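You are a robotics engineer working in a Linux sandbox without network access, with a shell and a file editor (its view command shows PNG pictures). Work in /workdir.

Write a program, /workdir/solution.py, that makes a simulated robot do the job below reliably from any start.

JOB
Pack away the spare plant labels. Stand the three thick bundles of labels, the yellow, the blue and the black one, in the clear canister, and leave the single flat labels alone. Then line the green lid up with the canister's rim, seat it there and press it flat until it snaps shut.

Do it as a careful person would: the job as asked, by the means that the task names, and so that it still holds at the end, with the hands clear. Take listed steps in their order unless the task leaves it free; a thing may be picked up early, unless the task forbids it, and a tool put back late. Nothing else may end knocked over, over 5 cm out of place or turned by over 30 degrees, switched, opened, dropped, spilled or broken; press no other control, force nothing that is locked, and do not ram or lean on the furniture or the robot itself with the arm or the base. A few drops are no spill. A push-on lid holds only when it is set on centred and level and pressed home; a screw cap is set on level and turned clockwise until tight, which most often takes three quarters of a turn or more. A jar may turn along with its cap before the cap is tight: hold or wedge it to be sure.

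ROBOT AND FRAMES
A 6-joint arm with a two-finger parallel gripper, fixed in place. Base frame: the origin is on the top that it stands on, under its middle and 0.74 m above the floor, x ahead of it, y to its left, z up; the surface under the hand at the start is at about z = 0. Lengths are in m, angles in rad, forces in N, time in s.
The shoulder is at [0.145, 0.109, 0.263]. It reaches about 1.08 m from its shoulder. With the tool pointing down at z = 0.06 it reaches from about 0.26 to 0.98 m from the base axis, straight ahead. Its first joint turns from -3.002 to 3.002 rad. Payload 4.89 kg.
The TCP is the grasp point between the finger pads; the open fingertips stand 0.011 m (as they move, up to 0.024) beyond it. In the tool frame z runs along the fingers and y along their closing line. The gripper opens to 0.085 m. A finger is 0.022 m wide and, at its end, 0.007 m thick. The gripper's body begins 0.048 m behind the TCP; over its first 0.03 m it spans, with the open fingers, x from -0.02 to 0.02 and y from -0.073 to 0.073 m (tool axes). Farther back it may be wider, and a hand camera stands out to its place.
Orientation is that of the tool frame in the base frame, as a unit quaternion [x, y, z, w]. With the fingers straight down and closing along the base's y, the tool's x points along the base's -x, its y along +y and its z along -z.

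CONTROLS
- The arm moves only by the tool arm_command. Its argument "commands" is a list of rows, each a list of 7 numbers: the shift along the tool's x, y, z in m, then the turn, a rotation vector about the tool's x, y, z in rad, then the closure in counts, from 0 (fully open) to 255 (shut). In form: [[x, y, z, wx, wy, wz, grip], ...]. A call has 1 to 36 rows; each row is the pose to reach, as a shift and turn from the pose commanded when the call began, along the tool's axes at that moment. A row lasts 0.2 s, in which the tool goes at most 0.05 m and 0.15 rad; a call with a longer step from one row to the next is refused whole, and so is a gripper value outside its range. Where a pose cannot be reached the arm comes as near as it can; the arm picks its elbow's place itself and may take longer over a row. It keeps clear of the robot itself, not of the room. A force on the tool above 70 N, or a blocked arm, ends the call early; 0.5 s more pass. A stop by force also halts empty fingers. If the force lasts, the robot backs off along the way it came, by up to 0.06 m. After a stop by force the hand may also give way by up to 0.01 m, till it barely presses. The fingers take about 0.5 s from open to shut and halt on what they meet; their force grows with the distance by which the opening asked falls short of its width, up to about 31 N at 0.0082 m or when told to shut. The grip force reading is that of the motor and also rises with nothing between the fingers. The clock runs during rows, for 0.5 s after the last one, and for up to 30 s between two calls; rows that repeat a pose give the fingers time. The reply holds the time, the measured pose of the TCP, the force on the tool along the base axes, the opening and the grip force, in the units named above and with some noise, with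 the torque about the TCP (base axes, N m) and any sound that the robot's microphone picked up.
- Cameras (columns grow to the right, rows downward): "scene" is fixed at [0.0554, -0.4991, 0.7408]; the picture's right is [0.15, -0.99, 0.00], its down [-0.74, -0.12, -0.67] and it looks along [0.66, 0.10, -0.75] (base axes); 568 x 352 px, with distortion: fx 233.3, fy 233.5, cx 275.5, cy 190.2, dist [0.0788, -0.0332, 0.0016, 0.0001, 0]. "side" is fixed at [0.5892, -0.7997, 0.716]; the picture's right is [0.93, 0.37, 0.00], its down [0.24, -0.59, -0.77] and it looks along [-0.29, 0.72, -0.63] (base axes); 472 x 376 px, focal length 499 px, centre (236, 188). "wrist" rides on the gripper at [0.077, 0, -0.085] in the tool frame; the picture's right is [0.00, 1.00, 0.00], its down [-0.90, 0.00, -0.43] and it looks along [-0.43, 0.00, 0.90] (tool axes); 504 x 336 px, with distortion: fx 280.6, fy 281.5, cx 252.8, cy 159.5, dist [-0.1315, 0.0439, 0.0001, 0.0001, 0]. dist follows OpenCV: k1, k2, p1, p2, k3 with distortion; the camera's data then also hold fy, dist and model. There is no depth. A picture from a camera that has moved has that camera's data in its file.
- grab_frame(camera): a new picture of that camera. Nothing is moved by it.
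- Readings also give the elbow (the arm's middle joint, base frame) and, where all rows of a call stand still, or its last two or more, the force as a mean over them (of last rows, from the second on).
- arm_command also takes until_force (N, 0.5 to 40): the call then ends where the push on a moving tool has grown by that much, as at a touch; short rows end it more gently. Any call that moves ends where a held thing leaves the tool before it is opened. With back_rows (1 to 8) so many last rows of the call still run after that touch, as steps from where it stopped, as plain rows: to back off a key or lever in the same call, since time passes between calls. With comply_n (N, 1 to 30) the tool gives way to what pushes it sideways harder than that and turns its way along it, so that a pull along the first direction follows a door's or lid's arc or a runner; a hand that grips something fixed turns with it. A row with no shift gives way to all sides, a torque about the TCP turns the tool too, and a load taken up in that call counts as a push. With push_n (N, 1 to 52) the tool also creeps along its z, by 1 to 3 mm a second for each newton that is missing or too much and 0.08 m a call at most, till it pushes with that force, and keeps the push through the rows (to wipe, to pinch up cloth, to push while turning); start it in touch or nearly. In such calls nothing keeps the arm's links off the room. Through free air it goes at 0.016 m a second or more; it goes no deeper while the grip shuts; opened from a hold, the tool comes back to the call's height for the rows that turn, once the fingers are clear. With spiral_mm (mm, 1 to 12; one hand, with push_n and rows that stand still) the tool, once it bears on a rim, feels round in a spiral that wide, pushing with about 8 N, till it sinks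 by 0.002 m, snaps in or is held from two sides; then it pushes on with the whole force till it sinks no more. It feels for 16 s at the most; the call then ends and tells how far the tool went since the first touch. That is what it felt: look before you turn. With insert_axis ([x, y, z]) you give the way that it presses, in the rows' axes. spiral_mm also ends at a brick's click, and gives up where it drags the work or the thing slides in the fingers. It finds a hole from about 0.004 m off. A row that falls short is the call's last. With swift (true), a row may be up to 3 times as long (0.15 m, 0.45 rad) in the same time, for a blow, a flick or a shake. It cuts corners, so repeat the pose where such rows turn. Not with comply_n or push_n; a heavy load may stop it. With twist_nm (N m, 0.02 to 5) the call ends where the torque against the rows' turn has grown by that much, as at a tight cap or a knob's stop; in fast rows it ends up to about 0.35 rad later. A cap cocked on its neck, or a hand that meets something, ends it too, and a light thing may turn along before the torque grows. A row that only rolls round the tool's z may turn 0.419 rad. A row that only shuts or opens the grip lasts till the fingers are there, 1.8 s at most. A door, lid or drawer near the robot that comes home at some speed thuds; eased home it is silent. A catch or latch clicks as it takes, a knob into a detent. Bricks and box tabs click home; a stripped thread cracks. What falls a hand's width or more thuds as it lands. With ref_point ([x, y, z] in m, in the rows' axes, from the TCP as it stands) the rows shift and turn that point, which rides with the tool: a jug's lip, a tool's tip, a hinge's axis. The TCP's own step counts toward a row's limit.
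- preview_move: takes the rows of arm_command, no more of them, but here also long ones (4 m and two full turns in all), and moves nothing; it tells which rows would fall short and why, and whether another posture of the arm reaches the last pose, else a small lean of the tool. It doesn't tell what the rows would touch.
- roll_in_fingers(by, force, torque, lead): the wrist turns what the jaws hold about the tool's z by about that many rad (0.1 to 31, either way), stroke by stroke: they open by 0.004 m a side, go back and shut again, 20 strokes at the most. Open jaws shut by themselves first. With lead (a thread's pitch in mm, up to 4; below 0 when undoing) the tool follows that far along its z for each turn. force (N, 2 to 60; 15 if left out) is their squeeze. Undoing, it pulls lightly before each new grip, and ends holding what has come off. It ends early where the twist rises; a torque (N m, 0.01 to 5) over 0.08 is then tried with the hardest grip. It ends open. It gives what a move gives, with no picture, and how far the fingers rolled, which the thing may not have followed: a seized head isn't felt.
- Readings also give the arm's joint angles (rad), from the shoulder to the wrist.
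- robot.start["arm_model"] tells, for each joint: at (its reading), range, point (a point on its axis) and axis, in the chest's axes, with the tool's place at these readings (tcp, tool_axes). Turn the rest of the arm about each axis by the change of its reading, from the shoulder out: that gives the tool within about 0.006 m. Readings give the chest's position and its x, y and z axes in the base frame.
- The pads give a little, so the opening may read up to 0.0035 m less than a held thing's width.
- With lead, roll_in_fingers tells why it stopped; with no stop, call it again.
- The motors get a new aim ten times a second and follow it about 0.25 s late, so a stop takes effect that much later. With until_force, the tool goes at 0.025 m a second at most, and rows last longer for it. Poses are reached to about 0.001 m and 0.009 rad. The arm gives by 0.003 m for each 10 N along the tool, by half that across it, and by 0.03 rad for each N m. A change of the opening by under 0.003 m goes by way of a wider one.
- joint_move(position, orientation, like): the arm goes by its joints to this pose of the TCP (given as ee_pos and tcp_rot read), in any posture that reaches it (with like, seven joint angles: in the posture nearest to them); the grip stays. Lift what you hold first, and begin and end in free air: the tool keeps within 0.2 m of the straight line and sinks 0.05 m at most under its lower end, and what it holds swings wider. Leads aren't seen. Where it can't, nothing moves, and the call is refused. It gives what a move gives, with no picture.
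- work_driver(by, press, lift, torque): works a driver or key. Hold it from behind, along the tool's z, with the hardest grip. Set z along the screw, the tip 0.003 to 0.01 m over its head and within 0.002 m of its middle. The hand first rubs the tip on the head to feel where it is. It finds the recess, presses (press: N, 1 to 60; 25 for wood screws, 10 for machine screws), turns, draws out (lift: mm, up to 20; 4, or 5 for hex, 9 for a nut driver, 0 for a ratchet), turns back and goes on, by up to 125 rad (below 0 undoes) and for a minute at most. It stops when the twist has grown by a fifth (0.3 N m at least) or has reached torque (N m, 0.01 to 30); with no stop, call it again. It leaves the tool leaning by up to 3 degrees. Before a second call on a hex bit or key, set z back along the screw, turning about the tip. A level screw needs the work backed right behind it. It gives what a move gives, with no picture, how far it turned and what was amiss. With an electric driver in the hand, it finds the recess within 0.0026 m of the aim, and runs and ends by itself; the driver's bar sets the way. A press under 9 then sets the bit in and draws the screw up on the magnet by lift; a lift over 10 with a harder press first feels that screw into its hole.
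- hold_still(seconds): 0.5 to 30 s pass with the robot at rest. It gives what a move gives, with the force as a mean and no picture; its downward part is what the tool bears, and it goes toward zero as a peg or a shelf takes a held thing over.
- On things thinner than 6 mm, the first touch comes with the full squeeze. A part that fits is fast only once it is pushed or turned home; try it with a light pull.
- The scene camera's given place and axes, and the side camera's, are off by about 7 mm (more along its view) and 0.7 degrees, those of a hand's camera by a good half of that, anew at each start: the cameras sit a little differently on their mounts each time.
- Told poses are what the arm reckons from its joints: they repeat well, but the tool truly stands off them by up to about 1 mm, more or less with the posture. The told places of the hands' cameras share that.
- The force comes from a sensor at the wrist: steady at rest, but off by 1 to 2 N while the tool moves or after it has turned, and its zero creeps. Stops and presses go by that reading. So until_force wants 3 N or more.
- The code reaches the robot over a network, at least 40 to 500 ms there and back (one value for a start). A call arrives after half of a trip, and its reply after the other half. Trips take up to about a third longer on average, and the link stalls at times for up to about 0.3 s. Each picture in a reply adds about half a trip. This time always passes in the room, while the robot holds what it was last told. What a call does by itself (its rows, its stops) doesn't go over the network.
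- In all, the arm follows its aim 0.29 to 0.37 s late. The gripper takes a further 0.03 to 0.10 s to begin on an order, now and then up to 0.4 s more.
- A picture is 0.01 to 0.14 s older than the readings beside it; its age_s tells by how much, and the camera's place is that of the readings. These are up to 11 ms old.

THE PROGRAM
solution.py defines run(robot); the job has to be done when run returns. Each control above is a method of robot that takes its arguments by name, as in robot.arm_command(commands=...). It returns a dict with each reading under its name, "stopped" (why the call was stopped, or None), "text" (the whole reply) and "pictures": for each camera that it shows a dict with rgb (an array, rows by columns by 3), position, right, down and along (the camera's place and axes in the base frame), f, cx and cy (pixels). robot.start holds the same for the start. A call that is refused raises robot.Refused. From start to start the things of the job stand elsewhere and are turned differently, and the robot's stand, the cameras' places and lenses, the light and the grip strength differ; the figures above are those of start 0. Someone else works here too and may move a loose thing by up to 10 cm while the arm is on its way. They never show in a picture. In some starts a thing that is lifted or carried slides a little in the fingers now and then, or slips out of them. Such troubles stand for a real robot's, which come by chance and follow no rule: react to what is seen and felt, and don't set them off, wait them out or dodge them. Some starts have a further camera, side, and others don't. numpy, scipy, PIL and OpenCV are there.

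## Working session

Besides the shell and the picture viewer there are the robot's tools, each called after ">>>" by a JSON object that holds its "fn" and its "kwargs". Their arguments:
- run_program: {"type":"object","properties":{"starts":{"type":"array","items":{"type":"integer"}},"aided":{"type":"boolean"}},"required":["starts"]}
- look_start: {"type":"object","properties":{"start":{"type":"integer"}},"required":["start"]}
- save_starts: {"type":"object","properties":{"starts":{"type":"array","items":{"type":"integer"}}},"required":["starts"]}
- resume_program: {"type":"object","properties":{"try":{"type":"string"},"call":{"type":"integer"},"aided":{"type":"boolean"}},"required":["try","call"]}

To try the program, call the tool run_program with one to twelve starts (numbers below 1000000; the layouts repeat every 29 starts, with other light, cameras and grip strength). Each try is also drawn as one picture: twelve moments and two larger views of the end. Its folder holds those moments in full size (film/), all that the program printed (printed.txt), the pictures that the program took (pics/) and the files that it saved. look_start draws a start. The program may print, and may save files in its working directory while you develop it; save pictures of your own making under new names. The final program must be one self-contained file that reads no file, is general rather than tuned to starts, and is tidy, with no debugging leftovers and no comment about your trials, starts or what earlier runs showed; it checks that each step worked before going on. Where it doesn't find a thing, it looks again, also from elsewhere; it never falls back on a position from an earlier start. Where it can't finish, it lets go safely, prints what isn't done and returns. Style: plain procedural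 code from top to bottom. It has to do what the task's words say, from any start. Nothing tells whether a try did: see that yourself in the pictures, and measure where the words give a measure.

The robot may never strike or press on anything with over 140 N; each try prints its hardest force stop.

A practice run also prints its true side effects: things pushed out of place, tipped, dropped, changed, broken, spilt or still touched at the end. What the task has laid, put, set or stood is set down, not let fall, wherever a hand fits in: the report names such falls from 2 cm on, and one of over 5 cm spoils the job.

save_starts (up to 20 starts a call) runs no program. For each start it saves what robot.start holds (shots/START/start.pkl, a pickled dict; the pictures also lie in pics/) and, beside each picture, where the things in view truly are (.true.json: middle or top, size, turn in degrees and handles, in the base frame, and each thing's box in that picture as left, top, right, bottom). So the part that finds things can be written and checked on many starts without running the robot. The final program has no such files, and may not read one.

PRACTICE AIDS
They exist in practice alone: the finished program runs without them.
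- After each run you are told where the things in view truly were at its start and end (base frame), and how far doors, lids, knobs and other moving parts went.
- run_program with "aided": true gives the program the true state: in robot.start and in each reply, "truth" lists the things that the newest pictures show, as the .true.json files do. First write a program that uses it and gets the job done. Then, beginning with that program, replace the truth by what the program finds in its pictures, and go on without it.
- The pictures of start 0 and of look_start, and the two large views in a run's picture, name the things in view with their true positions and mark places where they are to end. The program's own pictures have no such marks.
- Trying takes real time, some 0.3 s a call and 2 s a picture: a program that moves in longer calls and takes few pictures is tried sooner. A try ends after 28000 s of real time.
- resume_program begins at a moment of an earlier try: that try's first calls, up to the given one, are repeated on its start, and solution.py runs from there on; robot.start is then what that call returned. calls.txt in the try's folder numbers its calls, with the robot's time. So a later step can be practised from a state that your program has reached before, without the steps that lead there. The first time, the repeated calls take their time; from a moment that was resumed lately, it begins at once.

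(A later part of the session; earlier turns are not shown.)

```bash
cd /workdir && cat src/i_lid.py src/j_run.py
```

```text
# ---------------------------------------------------------------- the lid
#
# The lid is wider than the jaws, so it is slid out over the table's edge and pinched across a corner.
# The finger under it would keep it from its seat. It is therefore laid askew on top of the rim,
# and turned by two fingertips until it lines up and drops home.

LEVEL = np.array([[0.0, 0.0, 1.0], [1.0, 0.0, 0.0], [0.0, 1.0, 0.0]])   # fingers along x, camera to the left
SLANT = 0.35                      # of the fingers to the lid's side
LID_OPENING = 0.04
INSET = 0.025                     # how far the lid's middle stays inside the table's edge
ON_RIM, SEATED = 0.1975, 0.18     # the height of its middle on the canister


def level_effort(hand, ignore):
    """The effort of a level pose of the hand and of the way to it, from above and along the fingers."""
    back = shifted(hand, [0, 0, -0.055])
    return effort([hand, back, over(*back)], LID_OPENING, ignore)


def edge_effort(hand, margin):
    """The effort of taking the lid at the table's edge, which the lower finger must miss by the margin."""
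    point, out = max(S.edges, key=lambda edge: (hand[0] - edge[0]) @ edge[1])
    corners = placed(np.vstack(hand_parts(LID_OPENING)), hand)
    clearance = ((corners[corners[:, 2] < 0.004] - point) @ out).min(initial=1.0)
    return level_effort(hand, ["lid"]) + 100 * max(0.0, 0.02 - clearance) if clearance > margin else np.inf


def best_laying(hold, near=None):
    """The cost of laying a lid that is so held askew on the rim, and the hand's pose, just clear of the wall.

    The hand's axes may be asked to stay near given ones."""
    (p, axes), options = S.things["canister"], []
    for angle, flip in product(np.radians(np.r_[-65:-20:5, 25:70:5]), (0, np.pi)):
        centred = holding((at_height(p, ON_RIM), turn(UP * (angle + flip)) @ axes), hold)
        if near is not None and np.linalg.norm(turn_vector(centred[1] @ near.T)) > 0.35:
            continue
        for offset in np.arange(0.006, 0.017 if near is None else 0.021, 0.002):
            hand = shifted(centred, offset * np.array([0.97, 0, -0.26]))
            if gaps(placed(hand_cloud(LID_OPENING), hand), "canister").min() > 0.004:
                wrist = placed(plane_grid(0.02, 0, (-0.06, -0.3), (0.07, -0.1))[..., [0, 2, 1]], hand)
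                cost = level_effort(hand, SIZES) + 100 * offset + 2 * abs(abs(angle) - 0.7)
                options.append((cost + 3 * np.mean(map_value(S.bare, wrist) == 0), hand))
                break
    return min(options, key=first, default=(np.inf, None))


def corner_holds():
    """How the lid can lie in the level hand, with the pads spanning a corner and the camera on the outer side.

    Each hold comes with the cost of laying the lid on the canister with it."""
    for k, side in product((0, 1), (1, -1)):
        pads = np.r_[np.roll(LID[:2], k) / 2 - 0.0143, 0] * [-1, side, 1]
        R = turn(UP * side * SLANT) @ LEVEL * [side, side, 1]
        hold = within((pads + (PAD / 2 - TIP) * R[:, 2], R), (np.zeros(3), turn(UP * k * np.pi / 2)))
        yield best_laying(hold)[0], hold


def edge_places(holds):
    """Poses to which the lid could be slid, each with its cost and the outward direction of its edge."""
    here, axes = S.things["lid"]
    for (point, out), shift in product(S.edges, np.arange(-0.4, 0.41, 0.05)):
        middle = at_height(here + ((point - here) @ out - INSET) * out + shift * np.cross(out, UP), LID[2] / 2)
        length = np.linalg.norm(middle - here)
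        if length > 0.55 or strain([posture(*over(middle, pointing_down(bearing(middle))))]) == np.inf:
            continue
        swept = np.linspace(here, middle, 20)[:, None] + box_corners(-0.35 * LID, 0.35 * LID)
        litter = np.mean((map_value(S.table, swept) > 0) & (map_value(S.bare, swept) == 0))
        for (cost, hold), angle in product(holds, np.radians([30, 42, 54, 66])):
            side = np.sign(hold[1][1, 2])
            R = turn(UP * (bearing(-out) + side * angle)) @ LEVEL * [side, side, 1] @ hold[1]
            swing = wrap(2 * (bearing(R[:, 0]) - bearing(axes[:, 0]))) / 2
            cost += edge_effort(holding((middle, R), hold), 0.011) + 20 * litter + 6 * length + 0.5 * abs(swing)
            yield cost, (middle, turn(UP * swing) @ axes), out


def hover_over_lid(R):
    """Check from above that the lid is still there."""
    lid = S.things["lid"]
    set_grip(FULL_OPENING)
    travel(lid[0] + 0.17 * UP, R)
    if not confirm("lid", [look()]) or np.linalg.norm(S.things["lid"][0] - lid[0]) > 0.007:
        raise Trouble("the lid is not where it was")
    note("lid", lid)


def touch_lid(R, opening):
    """Come down on the lid's middle with the fingertips."""
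    hover_over_lid(R)
    set_grip(opening)
    p = S.things["lid"][0] + (LID[2] / 2 + fingertips(opening)) * UP
    move((p + 0.018 * UP, R))
    if not move((p - 0.012 * UP, R), step=0.004, until_force=5):
        raise Trouble("the fingertips did not meet the lid")


def drag_lid(steps, force, **options):
    """Press the fingertips on the lid, move them by these shifts and turns from where they are, and lift them."""
    dwell(4, push_n=force)
    p, R = tool_pose()
    move(*[(p + shift, turn(UP * swing) @ R) for shift, swing in steps], step=0.008, **options)
    move(shifted(tool_pose(), [0, 0, -0.05]))


def slide_lid(holds):
    """Turn the lid and draw it out over the table's edge, with both fingertips staying over the table."""
    cost, goal, out = min(edge_places(holds), key=first, default=(np.inf, None, None))
    if cost == np.inf:
        raise Trouble("the lid cannot be brought to an edge within reach")
    p, R = S.things["lid"]
    swing, options = turn_vector(goal[1] @ R.T)[2], []
    for yaw in bearing(out) + np.array([0, np.pi]):
        poses = [(at_height(place, 0.04), pointing_down(angle))
                 for place, angle in ((p, yaw - swing), (p, yaw), (goal[0], yaw))]
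        options.append((effort([over(*poses[0]), *poses, over(*poses[2])], FULL_OPENING, ["lid"]), poses[0][1]))
    touch_lid(min(options, key=first)[1], FULL_OPENING)
    drag_lid([(0, swing), (at_height(goal[0] - p, 0), swing)], 9, push_n=9)
    note("lid", goal)
    move(shifted(tool_pose(), [0, 0, -0.11]))
    if not confirm("lid", [look()]):
        raise Trouble("the lid did not follow the fingers")


def fetch_lid():
    """Take the lid by a corner that stands far enough out over the table's edge, or else slide it there."""
    lid, holds = S.things["lid"], [item for item in corner_holds() if item[0] < 10]
    if not holds:
        raise Trouble("there is no room to work beside the canister")
    hands = [(cost, holding((lid[0], lid[1] * [sign, sign, 1]), hold)) for cost, hold in holds for sign in (1, -1)]
    cost, S.perch = min(((cost + edge_effort(hand, 0.006), hand) for cost, hand in hands), key=first)
    if cost > 12 and is_covered():
        raise Trouble("there is no room to take the lid off again")
    if cost > 12:
        return slide_lid(holds)
    set_grip(LID_OPENING)
    travel(*shifted(S.perch, [0, 0, -0.055]))
    pose, support = fit(LID_SHAPE, lid, [look()], 0.2 * RESTING, NEAR)
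    if support < 0.5 or np.linalg.norm(pose[0] - lid[0]) > 0.015:
        S.things.pop("lid")
        raise Trouble("the lid is not where it was")
    move(S.perch, step=0.006)
    take("lid", 0.024, 0.031)


def put_lid_back():
    """Return the held lid to the table's edge."""
    p, R = S.perch
    travel(p + 0.05 * UP, R)
    move(S.perch, step=0.005)
    release(LID_OPENING)
    move(shifted(S.perch, [0, 0, -0.055]), step=0.01)
    S.things.pop("lid")


def laying_pose(near=None):
    cost, hand = best_laying(S.hold, near)
    if cost > 12:
        put_lid_back()
        raise Trouble("there is no room to lay the lid down in this hold")
    return hand


def lay_lid():
    """Lay the held lid on the rim, having checked both the hold and the canister's place."""
    p, R = laying_pose()
    travel(p + 0.09 * UP, R)
    views = [look()]
    move((p + 0.04 * UP, R))
    views.append(look())
    measure_hold(without_shade(views[1]))
    views = [without(view, placed(1.1 * LID_SHAPE, out_of(view.tool, S.hold))) for view in views]
    pose, support = fit(CANISTER_SHAPE, S.things["canister"], views, 0.2 * ON_TABLE)
    S.debug = support, pose
    if support < 0.3 or np.linalg.norm(pose[0] - S.things["canister"][0]) > 0.015:
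        put_lid_back()
        S.things.pop("canister")
        raise Trouble("the canister is not where it was")
    p, R = laying_pose(R)
    move((p + 0.03 * UP, R))
    move((p - 0.005 * UP, R), step=0.003, until_force=6)
    release(LID_OPENING)
    move(shifted(tool_pose(), [0, 0, -0.055]), step=0.007)


def inspect_lid():
    """Measure the lid, and the canister under it, from three sides."""
    set_grip(FULL_OPENING)
    views = look_round(S.things["lid"][0], 0.465, 0.22)
    if not (confirm("lid", views, RESTING) or search("lid", views) and is_covered()):
        raise Trouble("the lid is not where it was")
    views = [without(view, placed(1.05 * LID_SHAPE, S.things["lid"])) for view in views]
    guesses = [S.last["canister"], *scan(CANISTER_SHAPE, at_height(S.things["lid"][0], CANISTER[2] / 2), views, 0.04)]
    canister, support = max((fit(CANISTER_SHAPE, guess, views, ON_TABLE) for guess in guesses), key=lambda item: item[1])
    S.debug = support, canister
    if support < 0.3:
        raise Trouble("the canister does not show under the lid")
    note("canister", canister)


def misfit_of_lid():
    """The shift and the turn that would bring the lid into its seat."""
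    (p, R), (middle, axes) = S.things["lid"], S.things["canister"]
    return at_height(middle, SEATED) - p, wrap(2 * (bearing(axes[:, 0]) - bearing(R[:, 0]))) / 2


def wrist_for(swings):
    """The easiest of the hand's orientations, square to the lid, in which it can turn by these angles."""
    (p, axes), options = S.things["lid"], []
    for yaw in bearing(axes[:, 0]) + np.arange(4) * np.pi / 2:
        qs = [posture(p + 0.03 * UP, pointing_down(yaw + swing)) for swing in (0, *swings)]
        if strain(qs) < np.inf:
            options.append((strain(qs) + 0.1 * abs(qs[0][5]), pointing_down(yaw)))
    if not options:
        raise Trouble("the lid is out of reach")
    return min(options, key=first)[1]


def centre_lid():
    """Centre the lid on the rim, a little short of lining up. It follows a shift only while it is being turned."""
    (p, axes), (shift, swing) = S.things["lid"], misfit_of_lid()
    swings = swing - np.copysign([0.22] if abs(swing) > 0.4 else [0.5, 0.22], swing)
    touch_lid(wrist_for(swings), FULL_OPENING)
    drag_lid([(at_height(shift, 0), angle) for angle in swings], 18)
    note("lid", (p + at_height(shift, 0), turn(UP * swings[-1]) @ axes))


def turn_lid_home():
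    """Turn the centred lid on through the line, where it drops from under the fingertips."""
    (p, axes), (shift, swing) = S.things["lid"], misfit_of_lid()
    swings = [swing / 2, swing + np.copysign(0.14, swing)]
    touch_lid(wrist_for(swings), FULL_OPENING)
    drag_lid([(at_height(shift, 0), angle) for angle in swings], 11)
    note("lid", (p + shift, turn(UP * swing) @ axes))


def overhang():
    """The direction in which the lid stands out the most over the canister, and its half width that way."""
    middle, walls = S.things["canister"]
    offset = (S.things["lid"][0] - middle) @ walls
    k = np.argmax(np.abs(offset[:2]))
    return walls[:, k] * np.sign(offset[k]), LID[k] / 2


def nudge_lid():
    """One side of the lid rides on the rim: push the low side in until it meets the wall."""
    (out, half), middle = overhang(), S.things["canister"][0]
    flush = at_height(middle, ON_RIM) + out * (half + FINGER / 2 - 0.002)
    R = min((pointing_down(bearing(sign * out)) for sign in (1, -1)),
            key=lambda R: effort([(flush + 0.02 * out, R)], 0.05, SIZES))
    hover_over_lid(R)
    set_grip(0.05)
    move((flush + 0.02 * out + 0.07 * UP, R), (flush + 0.02 * out, R), step=0.015)
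    move((flush, R), step=0.002)
    move((flush + 0.015 * out, R), step=0.005)


def take_lid_off():
    """One side of the lid has fallen inside: draw it further out that way, and take it again by a corner."""
    (p, axes), out = S.things["lid"], overhang()[0]
    missing = 0.04 - (p - S.things["canister"][0]) @ out
    if missing < 0.005:
        return fetch_lid()
    touch_lid(wrist_for([]), 0)
    drag_lid([((missing + 0.002) * out, 0)], 5)
    note("lid", (p + missing * out, axes))


def press_lid():
    """Press the middle of the seated lid, harder and harder until it snaps."""
    touch_lid(pointing_down(bearing(S.things["lid"][0])), 0)
    for force in (20, 28, 35):
        dwell(8, push_n=force)
        if S.snapped:
            break
    dwell(3, push_n=3)
    rise()


def seat_lid():
    """Look how the lid lies on the canister, and do what that calls for. Returns whether it has snapped shut."""
    inspect_lid()
    (shift, swing), walls = misfit_of_lid(), S.things["canister"][1]
    aside, is_down = np.abs(shift @ walls)[:2].max(), shift[2] > -0.005
    if is_down and aside < 0.005:
        press_lid()
        return S.snapped
    if is_down:
        take_lid_off()
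    elif abs(S.things["lid"][1][2, 2]) < 0.997:
        nudge_lid()
    elif abs(swing) > 0.4 or aside > 0.002:
        centre_lid()
    else:
        turn_lid_home()
    return False


def close():
    """One step towards the closed canister. Returns whether the lid has been pressed and has snapped shut."""
    if S.held:
        locate("canister")
        lay_lid()
    elif locate("lid") and not is_covered():
        locate("canister")
        fetch_lid()
    else:
        return seat_lid()
    return False


# ---------------------------------------------------------------- the job

def draw_back():
    """Rise clear of everything, an empty hand first backing off along its fingers."""
    if not S.held and tool_pose()[0][2] < LEVEL_TRAVEL_Z - 0.02:
        move(shifted(tool_pose(), [0, 0, -0.03]), step=0.01)
    rise()


def let_go():
    """Set down what the hand holds, and draw back."""
    if S.held == "lid":
        put_lid_back()
    elif S.held:
        stand_on_table()
    draw_back()


def attempt(step, *arguments):
    """What a step returns, or None if it runs into trouble."""
    try:
        return step(*arguments)
    except Trouble as trouble:
        print(trouble)
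        S.troubles[str(trouble)] += 1
        return None


def persist(step, *arguments):
    """Repeat a step until it reaches its goal, or the same trouble keeps coming back. Returns which."""
    S.troubles.clear()
    for _ in range(40):
        result = attempt(step, *arguments)
        if result:
            return True
        if result is None:
            attempt(draw_back)
        if any(count > (9 if "slipped" in trouble else 3) for trouble, count in S.troubles.items()):
            break
    attempt(let_go)
    return False


def run(robot):
    S.robot, S.reply, S.grip, S.held, S.snapped = robot, robot.start, 0, None, False
    S.mount, S.things, S.last, S.first, S.troubles, S.tried = np.zeros(6), {}, {}, {}, Counter(), []
    load_arm_model(robot.start)
    missing = list(BUNDLES)
    for _ in range(3 if persist(take_stock) else 0):
        for name in missing:
            persist(pack, name)
        missing = [name for name in BUNDLES if not is_packed(name)]
    for name in missing:
        print(f"Not done: {title(name)} does not stand in the canister.")
    if missing or not persist(close):
        print("Not done: the lid is not snapped shut.")
    else:
        print("Done: the three bundles stand in the canister, and its lid has snapped shut.")
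```

```bash
cd /workdir && cat src/c_cam.py src/d_fit.py src/e_find.py
```

```text
# ---------------------------------------------------------------- wrist camera

def fingertips(opening):
    """How far they stand beyond the TCP."""
    return 0.024 - 0.004 * opening / FULL_OPENING - 0.009 * (opening / FULL_OPENING) ** 4


def hand_parts(opening):
    """Corner sets of convex parts, in the tool frame, that cover the hand."""
    tip, half = fingertips(opening), opening / 2
    parts = [box_corners([-0.0375, -0.0375, -0.24], [0.0375, 0.0375, -0.075]),
             box_corners([-0.02, -0.045, -0.08], [0.02, 0.045, -0.048]),
             box_corners([-0.057, -0.025, -0.115], [0.1, 0.025, -0.075])]
    for side in ([1, 1, 1], [1, -1, 1]):
        pad = box_corners([-0.011, half, tip - 0.038], [0.011, half + 0.007, tip])
        back = box_corners([-0.009, half, tip - 0.038], [0.009, half + 0.013, tip - 0.007])
        link = np.vstack([box_corners([-0.0135, half + 0.004, tip - 0.042], [0.0135, half + 0.018, tip - 0.032]),
                          box_corners([-0.0135, 0.01, tip - 0.085], [0.0135, half + 0.038, tip - 0.055])])
        parts += [pad * side, back * side, link * side]
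    return parts


def make_view(picture, tool, opening):
    view = SimpleNamespace(
        rgb=cv2.GaussianBlur(picture["rgb"].astype(np.float32), (0, 0), 0.7), tool=tool,
        place=np.array(picture["position"], float), dist=np.array(picture.get("dist", np.zeros(5)), float),
        axes=np.column_stack([picture["right"], picture["down"], picture["along"]]),
        focal=np.array([picture["f"], picture.get("fy", picture["f"])]),
        centre=np.array([picture["cx"], picture["cy"]]))
    view.free = np.ones(view.rgb.shape[:2], np.uint8)
    for part in hand_parts(opening)[3:]:
        paint(view.free, view, placed(part, tool))
    view.free = cv2.erode(view.free, np.ones((13, 13), np.uint8), borderValue=1)
    return view


def look():
    dwell(1)
    picture = S.robot.grab_frame(camera="wrist")["pictures"]["wrist"]
    return make_view(picture, tool_pose(), S.reply["grip_width"])


def camera(view, mount=None):
    """Place and axes of the camera, corrected for how it sits on its mount."""
    mount = S.mount if mount is None else mount
    return view.place + view.axes @ mount[:3], view.axes @ turn(mount[3:])


def project(view, points):
    """Pixels of points; those far outside the lens's field are put off the picture."""
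    place, axes = camera(view)
    local = (points - place) @ axes
    depth = np.maximum(local[..., 2], 1e-4)
    x, y = local[..., 0] / depth, local[..., 1] / depth
    k1, k2, p1, p2, k3 = view.dist
    r2 = np.minimum(x * x + y * y, 2.0)
    gain = 1 + r2 * (k1 + r2 * (k2 + r2 * k3))
    bent = np.stack([x * gain + 2 * p1 * x * y + p2 * (r2 + 2 * x * x),
                     y * gain + 2 * p2 * x * y + p1 * (r2 + 2 * y * y)], -1)
    return np.clip(bent * view.focal + view.centre, -5000, 5000)


def sample(image, pixels, nearest=False):
    flat = pixels.reshape(-1, 2).astype(np.float32)
    padded = np.vstack([flat, np.zeros((256 - len(flat) % 256, 2), np.float32)]).reshape(-1, 256, 2)
    values = cv2.remap(image, padded, None, cv2.INTER_NEAREST if nearest else cv2.INTER_LINEAR)
    return values.reshape(-1, *image.shape[2:])[:len(flat)].reshape(pixels.shape[:-1] + image.shape[2:])


def visible(view, pixels):
    height, width = view.free.shape
    inside = (pixels > 2).all(-1) & (pixels < [width - 3, height - 3]).all(-1)
    return inside & (sample(view.free, pixels, nearest=True) > 0)


def paint(mask, view, corners):
    """Blank out the picture of a convex thing."""
    return cv2.fillConvexPoly(mask, cv2.convexHull(np.rint(project(view, corners)).astype(np.int32)), 0)


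def without(view, corners):
    """The view, less what a convex thing covers."""
    return SimpleNamespace(**{**vars(view), "free": paint(view.free.copy(), view, corners)})


def without_shade(view):
    """The view with every pixel equally bright, so that only edges between colours are left."""
    return SimpleNamespace(**{**vars(view), "rgb": 150 * (view.rgb + 10) / (view.rgb.mean(-1, keepdims=True) + 10)})


def plane_grid(cell, z=0.0, low=GRID_LOW, high=GRID_HIGH):
    x, y = np.meshgrid(np.arange(low[0], high[0], cell), np.arange(low[1], high[1], cell), indexing="ij")
    return np.stack([x, y, np.full_like(x, z)], -1)


def table_matches(views):
    """Pairs of sight lines, in their cameras' axes, that meet the same spot of the table."""
    grid, maps, matches = plane_grid(0.002), [], []
    for view in views:
        pixels = project(view, grid)
        grey = np.log(sample(view.rgb, pixels).sum(-1) + 30)
        detail = cv2.GaussianBlur(grey, (0, 0), 1.0) - cv2.GaussianBlur(grey, (0, 0), 5.0)
        seen = cv2.erode(visible(view, pixels).astype(np.uint8), np.ones((25, 25), np.uint8))
        maps.append(((128 + 120 * np.tanh(detail * 8)).astype(np.uint8), seen))
    flow = dict(winSize=(19, 19), maxLevel=2)
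    for i, (first, seen_first) in enumerate(maps):
        for j, (second, seen_second) in enumerate(maps[:i]):
            a = cv2.goodFeaturesToTrack(first, 150, 0.03, 8, mask=seen_first & seen_second, blockSize=9)
            if a is None:
                continue
            b, found, _ = cv2.calcOpticalFlowPyrLK(first, second, a, None, **flow)
            again = cv2.calcOpticalFlowPyrLK(second, first, b, None, **flow)[0]
            good = (found[:, 0] > 0) & (np.linalg.norm(again - a, axis=-1)[:, 0] < 0.3)
            good &= np.linalg.norm(b - a, axis=-1)[:, 0] < 14
            pair = []
            for view, cells in ((views[i], a), (views[j], b)):
                place, axes = camera(view)
                spots = grid[0, 0] + 0.002 * np.c_[cells[good, 0, ::-1], np.zeros(good.sum())]
                pair.append((view, (spots - place) @ axes))
            matches.append(pair)
    return matches


def calibrate(views):
    """Find how the camera sits on its mount: all views must agree on the table's pattern."""
    def spots(view, rays, mount):
        place, axes = camera(view, mount)
        rays = rays @ axes.T
        return place[:2] - rays[:, :2] * place[2] / rays[:, 2:]

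    def misfit(mount):
        gaps = [(spots(*a, mount) - spots(*b, mount)).ravel() for a, b in matches]
        return np.concatenate(gaps + [mount * np.repeat([0.15, 0.1], 3)]) * 1000

    for scales in ((4.0, 1.5), (0.7,)):
        matches = table_matches(views)
        for scale in scales:
            S.mount = least_squares(misfit, S.mount, loss="cauchy", f_scale=scale, x_scale=0.003).x


# ---------------------------------------------------------------- fitting shapes to edges

def ring(length, width, corner, z):
    """A rectangle with round corners."""
    points = []
    for k, signs in enumerate(([1, 1, 0], [-1, 1, 0], [-1, -1, 0], [1, -1, 0])):
        middle = (np.array([length, width, 0]) / 2 - corner) * signs + z * UP
        angles = (k + np.linspace(0, 1, 6 if corner else 1)) * np.pi / 2
        points += [middle + corner * heading(angle) for angle in angles]
    return points


BUNDLE_SHAPE = np.array([ring(0.023, 0.0285, 0, -0.069), ring(0.023, 0.0285, 0, 0.0675)])
BUNDLE_TOP = BUNDLE_SHAPE[[1, 1]]
CANISTER_SHAPE = np.array([ring(0.107, 0.0968, 0.023, -0.092), ring(0.1225, 0.11, 0.023, 0.09)])
LID_SHAPE = np.array([ring(0.1328, 0.1208, 0.0285, -0.0135), ring(0.129, 0.1165, 0.0265, 0.0125)])
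SHAPES = {"canister": CANISTER_SHAPE, "lid": LID_SHAPE, **dict.fromkeys(BUNDLES, BUNDLE_SHAPE)}

# How far a thing is likely to be off: one row for each way in which it may shift or turn.
ON_TABLE = np.diag([0.02, 0.02, 0, 0, 0, 0.5])[[0, 1, 5]]
RESTING = np.diag([0.02, 0.02, 0.002, 0.04, 0.04, 0.5])
NEAR = (8.0, 4.0, 2.0, 1.0)       # blurs, in pixels, for things close to the camera and for others
FAR = (3.0, 1.5, 0.8)


def edge_points(view, shape, pose, spacing=4.0):
    """Points on the outline of a shape and, if it is tall, round the end that faces the camera, with their tangents."""
    corners, n = placed(shape, pose), shape.shape[1]
    place, axes = camera(view)
    local = (corners - place) @ axes
    if local[:, 2].min() < 0.02:
        return np.zeros((0, 3)), np.zeros((0, 3))
    flat = (local[:, :2] / local[:, 2:] * view.focal).astype(np.float32)
    loops = [cv2.convexHull(flat, returnPoints=False).ravel()]
    height = (place - pose[0]) @ pose[1][:, 2]
    if abs(height) > 1.5 * shape[-1, 0, 2] > 0.05:
        loops.append(np.arange(n) + (len(corners) - n) * (height > 0))
    pairs = {tuple(sorted(pair)) for loop in loops for pair in zip(loop, np.roll(loop, 1))}
    points, tangents = [], []
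    for i, j in pairs:
        count = int(min(np.linalg.norm(flat[j] - flat[i]) / spacing + 0.7, 150))
        points.append(corners[i] + np.outer((np.arange(count) + 0.5) / max(count, 1), corners[j] - corners[i]))
        tangents.append(np.tile(corners[j] - corners[i], (count, 1)))
    return np.vstack(points), np.vstack(tangents)


def edge_profiles(view, shape, pose, offsets):
    """Edge strength across the expected edges, and how far each moves (px) as the thing shifts and turns."""
    points, tangents = edge_points(view, shape, pose)
    pixels = project(view, points)
    keep = visible(view, pixels)
    points, tangents, pixels = points[keep], tangents[keep], pixels[keep]
    slopes = np.stack([project(view, points + 1e-4 * axis) - pixels for axis in np.eye(3)], -1) / 1e-4
    along = np.einsum("kij,kj->ki", slopes, tangents)
    along /= np.linalg.norm(along, axis=1, keepdims=True) + 1e-9
    normals = along[:, ::-1] * [1, -1]
    shift = np.einsum("ki,kij->kj", normals, slopes)
    across = pixels[:, None] + offsets[:, None] * normals[:, None]
    colours = np.log(sum(sample(view.rgb, across + k * along[:, None]) for k in (-1.2, 0, 1.2)) / 3 + 25)
    change = np.linalg.norm(np.gradient(colours, offsets, axis=1), axis=-1)
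    crest = ndimage.maximum_filter1d(change, 7, axis=1)
    strength = (change / (crest + 1e-6)) ** 8 * crest ** 2 / (crest ** 2 + 0.04 ** 2) * visible(view, across)
    return strength, np.hstack([shift, np.cross(points - pose[0], shift)])


def fit(shape, pose, views, freedom, blurs=FAR):
    """Move a shape onto the edges in the views. Returns the pose and the share of its edges that they bear out."""
    total = np.zeros(len(freedom))
    for blur in blurs:
        offsets = np.arange(-3 * blur - 2, 3 * blur + 2.01, 0.5)
        found = [edge_profiles(view, shape, pose, offsets) for view in views]
        strength, J = np.vstack([f[0] for f in found]), np.vstack([f[1] for f in found]) @ freedom.T
        if len(J) < 12:
            return pose, 0.0
        step = np.zeros(len(freedom))
        for _ in range(12):
            votes = strength * np.exp(-0.5 * ((offsets - (J @ step)[:, None]) / blur) ** 2)
            weight = 0.3 / (votes.sum(1) + 0.5) / blur ** 2
            step = np.linalg.solve(J.T @ (J * (weight * votes.sum(1))[:, None]) + np.eye(len(step)),
                                   J.T @ (weight * (votes @ offsets)) - total)
        total += step
        change = step @ freedom
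        pose = pose[0] + change[:3], turn(change[3:]) @ pose[1]
    return pose, votes.max(1).mean()


def best_fit(shape, guesses, views, freedom):
    """The best of the fits, from several guesses, to a thing that is close to the camera."""
    return max((fit(shape, guess, views, freedom, NEAR) for guess in guesses), key=lambda item: item[1])


def edge_directions(view):
    """A picture of the edges, each as a unit vector at twice its angle, so that its sign drops out."""
    down, right = np.gradient(np.log(view.rgb + 25), axis=(0, 1))
    doubled = ((right + 1j * down) ** 2).sum(-1)
    doubled *= view.free / (np.abs(doubled) + 0.03 ** 2)
    return cv2.GaussianBlur(np.dstack([doubled.real, doubled.imag]).astype(np.float32), (0, 0), 1.0)


def scan(shape, middle, views, reach):
    """The few upright poses near middle whose outlines lie best along edges."""
    views = [view for view in views if visible(view, project(view, placed(shape, (middle, np.eye(3))))).mean() > 0.3]
    edges = [edge_directions(view) for view in views]
    shifts, found = plane_grid(0.005, 0, (-reach, -reach), (reach, reach)).reshape(-1, 1, 3), []
    for yaw in np.arange(0, np.pi, np.pi / 16):
        score = np.zeros(len(shifts))
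        for view, image in zip(views, edges):
            points, tangents = edge_points(view, shape, (middle, turn(UP * yaw)), 10.0)
            along = (project(view, points + 0.01 * tangents) - project(view, points)) @ [1, 1j]
            normal = -np.exp(2j * np.angle(along))
            score += (sample(image, project(view, points + shifts)) @ [1, -1j] @ normal).real
        found.append((score.max(), (middle + shifts[score.argmax(), 0], turn(UP * yaw))))
    return [pose for _, pose in sorted(found, key=lambda item: -item[0])[:4]]


# ---------------------------------------------------------------- finding things

# Colours as multiples of the table's: of faces turned up, and of the bundles' sides.
TINTS = {"yellow": [1.16, 1.55, 1.5], "blue": [0.47, 0.84, 2.45], "black": [0.47, 0.68, 1.42],
         "lid": [0.75, 1.58, 1.93], "canister": [0.77, 0.87, 1.2]}
SIDE_TINTS = {"yellow": [0.78, 0.86, 0.56], "blue": [0.47, 0.58, 1.15], "black": [0.44, 0.45, 0.62]}

# How sure a fit has to be to find a thing anew, and to confirm it where it is expected.
SURE = {"canister": (0.52, 0.42), "lid": (0.64, 0.62), **dict.fromkeys(BUNDLES, (0.62, 0.55))}


def gaps(points, name, pose=None):
    """How far the points are from a thing, taken as a box with round upright corners."""
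    (p, R), size = pose or S.things[name], SIZES[name]
    corner = 0.2 * size[:2].min()
    beyond = np.abs((points - p) @ R) - size / 2 + [corner, corner, 0]
    return np.maximum(np.linalg.norm(np.maximum(beyond[..., :2], 0), axis=-1) - corner, beyond[..., 2])


def in_canister(name, pose=None):
    pose = pose or S.things.get(name)
    return name in BUNDLES and pose and "canister" in S.last and gaps(pose[0], "canister", S.last["canister"]) < 0


def note(name, pose):
    """Take down a thing's pose. What stands in the canister has moved along with it."""
    if name == "canister" and name in S.last:
        if pose[1][:, 0] @ S.last[name][1][:, 0] < 0:
            pose = pose[0], pose[1] * [-1, -1, 1]
        for other in filter(in_canister, BUNDLES):
            note(other, out_of(pose, within(S.last[name], S.things[other])))
    S.things[name] = S.last[name] = pose


def table_colour(views):
    colours = np.vstack([view.rgb[view.free > 0][::11] for view in views])
    hue, saturation, value = cv2.cvtColor(colours[None] / 255, cv2.COLOR_RGB2HSV)[0].T
    return np.median(colours[(hue > 15) & (hue < 42) & (saturation > 0.5) & (value > 0.3)], axis=0)


def likeness(colours, tint, shade=0.3, cast=0.14):
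    gap = np.log((colours + 8) / (np.minimum(S.wood * np.float32(tint), 255) + 8))
    light = gap.mean(-1)
    return np.exp(-0.5 * ((light / shade) ** 2 + ((gap - light[..., None]) ** 2).sum(-1) / cast ** 2))


def plane_map(views, grid, measure):
    """The mean, over the views, of a measure of what they show at the grid's points."""
    total, count = 0.0, 1.0
    for view in views:
        pixels = project(view, grid)
        seen = visible(view, pixels)
        total, count = total + measure(sample(view.rgb, pixels)) * seen, count + seen
    return total / count


def patch(length, width, yaw=0.0):
    """A filter, in grid cells, that averages over a turned rectangle."""
    cells = plane_grid(CELL, 0, (-0.096, -0.096), (0.098, 0.098)) @ turn(UP * yaw)
    inside = (np.abs(cells[..., 0]) < length / 2) & (np.abs(cells[..., 1]) < width / 2)
    return inside / inside.sum()


def peaks(scores, grid, count):
    """The best places in a stack of score maps, each with the index of its map."""
    best = np.max(scores, axis=0)
    i, j = np.nonzero((best == ndimage.maximum_filter(best, 15)) & (best > 0))
    return [(grid[i[k], j[k]], np.argmax([score[i[k], j[k]] for score in scores]))
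            for k in np.argsort(-best[i, j])[:count]]


def colour_match(name, pose, views):
    """Near 1 if the views show the thing's colour on whichever of its faces is turned up."""
    k = np.argmax(np.abs(pose[1][2]))
    points = box_corners(-0.25 * SIZES[name], 0.25 * SIZES[name])
    points[:, k] = np.sign(pose[1][2, k]) * (SIZES[name][k] / 2 - 0.001)
    found = []
    for view in views:
        pixels = project(view, placed(points, pose))
        found += list(likeness(sample(view.rgb, pixels)[visible(view, pixels)], TINTS[name], 0.4, 0.2))
    match = min(1.0, 2 * sum(found) / (len(found) + 1))
    return 0.75 + 0.25 * match if name == "canister" else match


def rate(name, pose, freedom, views, blurs=FAR, lenience=1.0):
    """Fit a guess at a thing's pose. Returns the pose and how sure it is.

    Of a bundle in the canister only the top can be relied on to show."""
    edges, blurs = (list(map(without_shade, views)), NEAR[:3]) if name == "lid" else (views, blurs)
    pose, support = fit(BUNDLE_TOP if in_canister(name, pose) else SHAPES[name], pose, edges, freedom, blurs)
    return pose, support * min(1.0, lenience * colour_match(name, pose, views))


def canister_guesses(views):
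    """Poses whose outline fits, round each place where the table shows through a tint."""
    grid = plane_grid(CELL, 0.7 * CANISTER[2])
    tint = plane_map(views, grid, lambda colours: likeness(colours, TINTS["canister"], 0.3, 0.1))
    return [(pose, ON_TABLE) for p, _ in peaks([cv2.filter2D(tint, -1, patch(0.1, 0.1)) * S.table], grid, 3)
            for pose in scan(CANISTER_SHAPE, at_height(p, CANISTER[2] / 2), views, 0.1)]


def lid_guesses(views):
    """Poses at the greenest place on the table, and at the height of the canister's rim."""
    guesses = []
    for z, freedom in ((LID[2] / 2, ON_TABLE), (CANISTER[2], RESTING)):
        grid = plane_grid(CELL, z + LID[2] / 2)
        green = plane_map(views, grid, lambda colours: likeness(colours, TINTS["lid"]))
        guesses += [(pose, freedom) for p, _ in peaks([cv2.filter2D(green, -1, patch(0.12, 0.12))], grid, 1)
                    for pose in scan(LID_SHAPE, at_height(p, z), views, 0.03)]
    return guesses


def bundle_guesses(name, views):
    """Poses at small patches of its colour as high as a standing bundle, and at strips on the table."""
    def shows(tint, z, *tolerances):
        return plane_map(views, plane_grid(CELL, z), lambda colours: likeness(colours, tint, *tolerances))

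    grid, yaws = plane_grid(CELL), np.arange(0, np.pi, np.pi / 16)
    tops = cv2.filter2D(shows(TINTS[name], BUNDLE[2]), -1, patch(0.02, 0.02) - patch(0.06, 0.06))
    tops *= 0.2 + shows(SIDE_TINTS[name], 0.6 * BUNDLE[2], 0.4, 0.25)
    guesses = [((at_height(p, BUNDLE[2] / 2), turn(UP * yaw)), ON_TABLE)
               for p, _ in peaks([tops], grid, 4) for yaw in yaws[::4]]
    low = shows(TINTS[name], BUNDLE[0])
    strips = [cv2.filter2D(low, -1, patch(0.13, 0.022, yaw) - patch(0.18, 0.06, yaw)) for yaw in yaws]
    for p, k in peaks(strips, grid, 4):
        for down in (0, 1):
            R = turn(UP * yaws[k]) @ turn([0, np.pi / 2, 0]) @ turn(UP * down * np.pi / 2)
            guesses.append(((at_height(p, BUNDLE[down] / 2), R), RESTING))
    return guesses


def could_be(point, views):
    """Whether a place is on the table, off the robot's stand and shown by more than one view."""
    shown = sum(visible(view, project(view, point[None]))[0] for view in views)
    return shown > 1 and np.hypot(*point[:2]) > 0.2 and map_value(S.table, point[None])[0] > 0


def is_lookalike(name, pose, sure):
    """Whether the first views showed the same there, while the thing itself was elsewhere."""
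    if name not in S.first or np.linalg.norm(pose[0] - S.first[name][0]) < 0.03:
        return False
    return rate(name, pose, 0.1 * ON_TABLE, S.first_views)[1] > sure - 0.2


def search(name, views):
    """Look for a thing anywhere in the views, and note its pose. Returns whether it was found."""
    if name in BUNDLES:
        guesses = bundle_guesses(name, views)
    else:
        guesses = lid_guesses(views) if name == "lid" else canister_guesses(views)
    rated = [rate(name, pose, freedom, views) for pose, freedom in guesses if could_be(pose[0], views)]
    for pose, sure in sorted(rated, key=lambda item: -item[1]):
        if sure > SURE[name][0] and not is_lookalike(name, pose, sure):
            note(name, pose)
            return True
    return False


def confirm(name, views, freedom=ON_TABLE):
    """Refine a thing's pose with new views, or forget it if it isn't there. Returns whether it is."""
    pose, sure = rate(name, S.things.pop(name), freedom, views, (5.0, *FAR), 1.5 if name in BUNDLES else 1.0)
    if sure > SURE[name][1]:
        note(name, pose)
    return name in S.things
```

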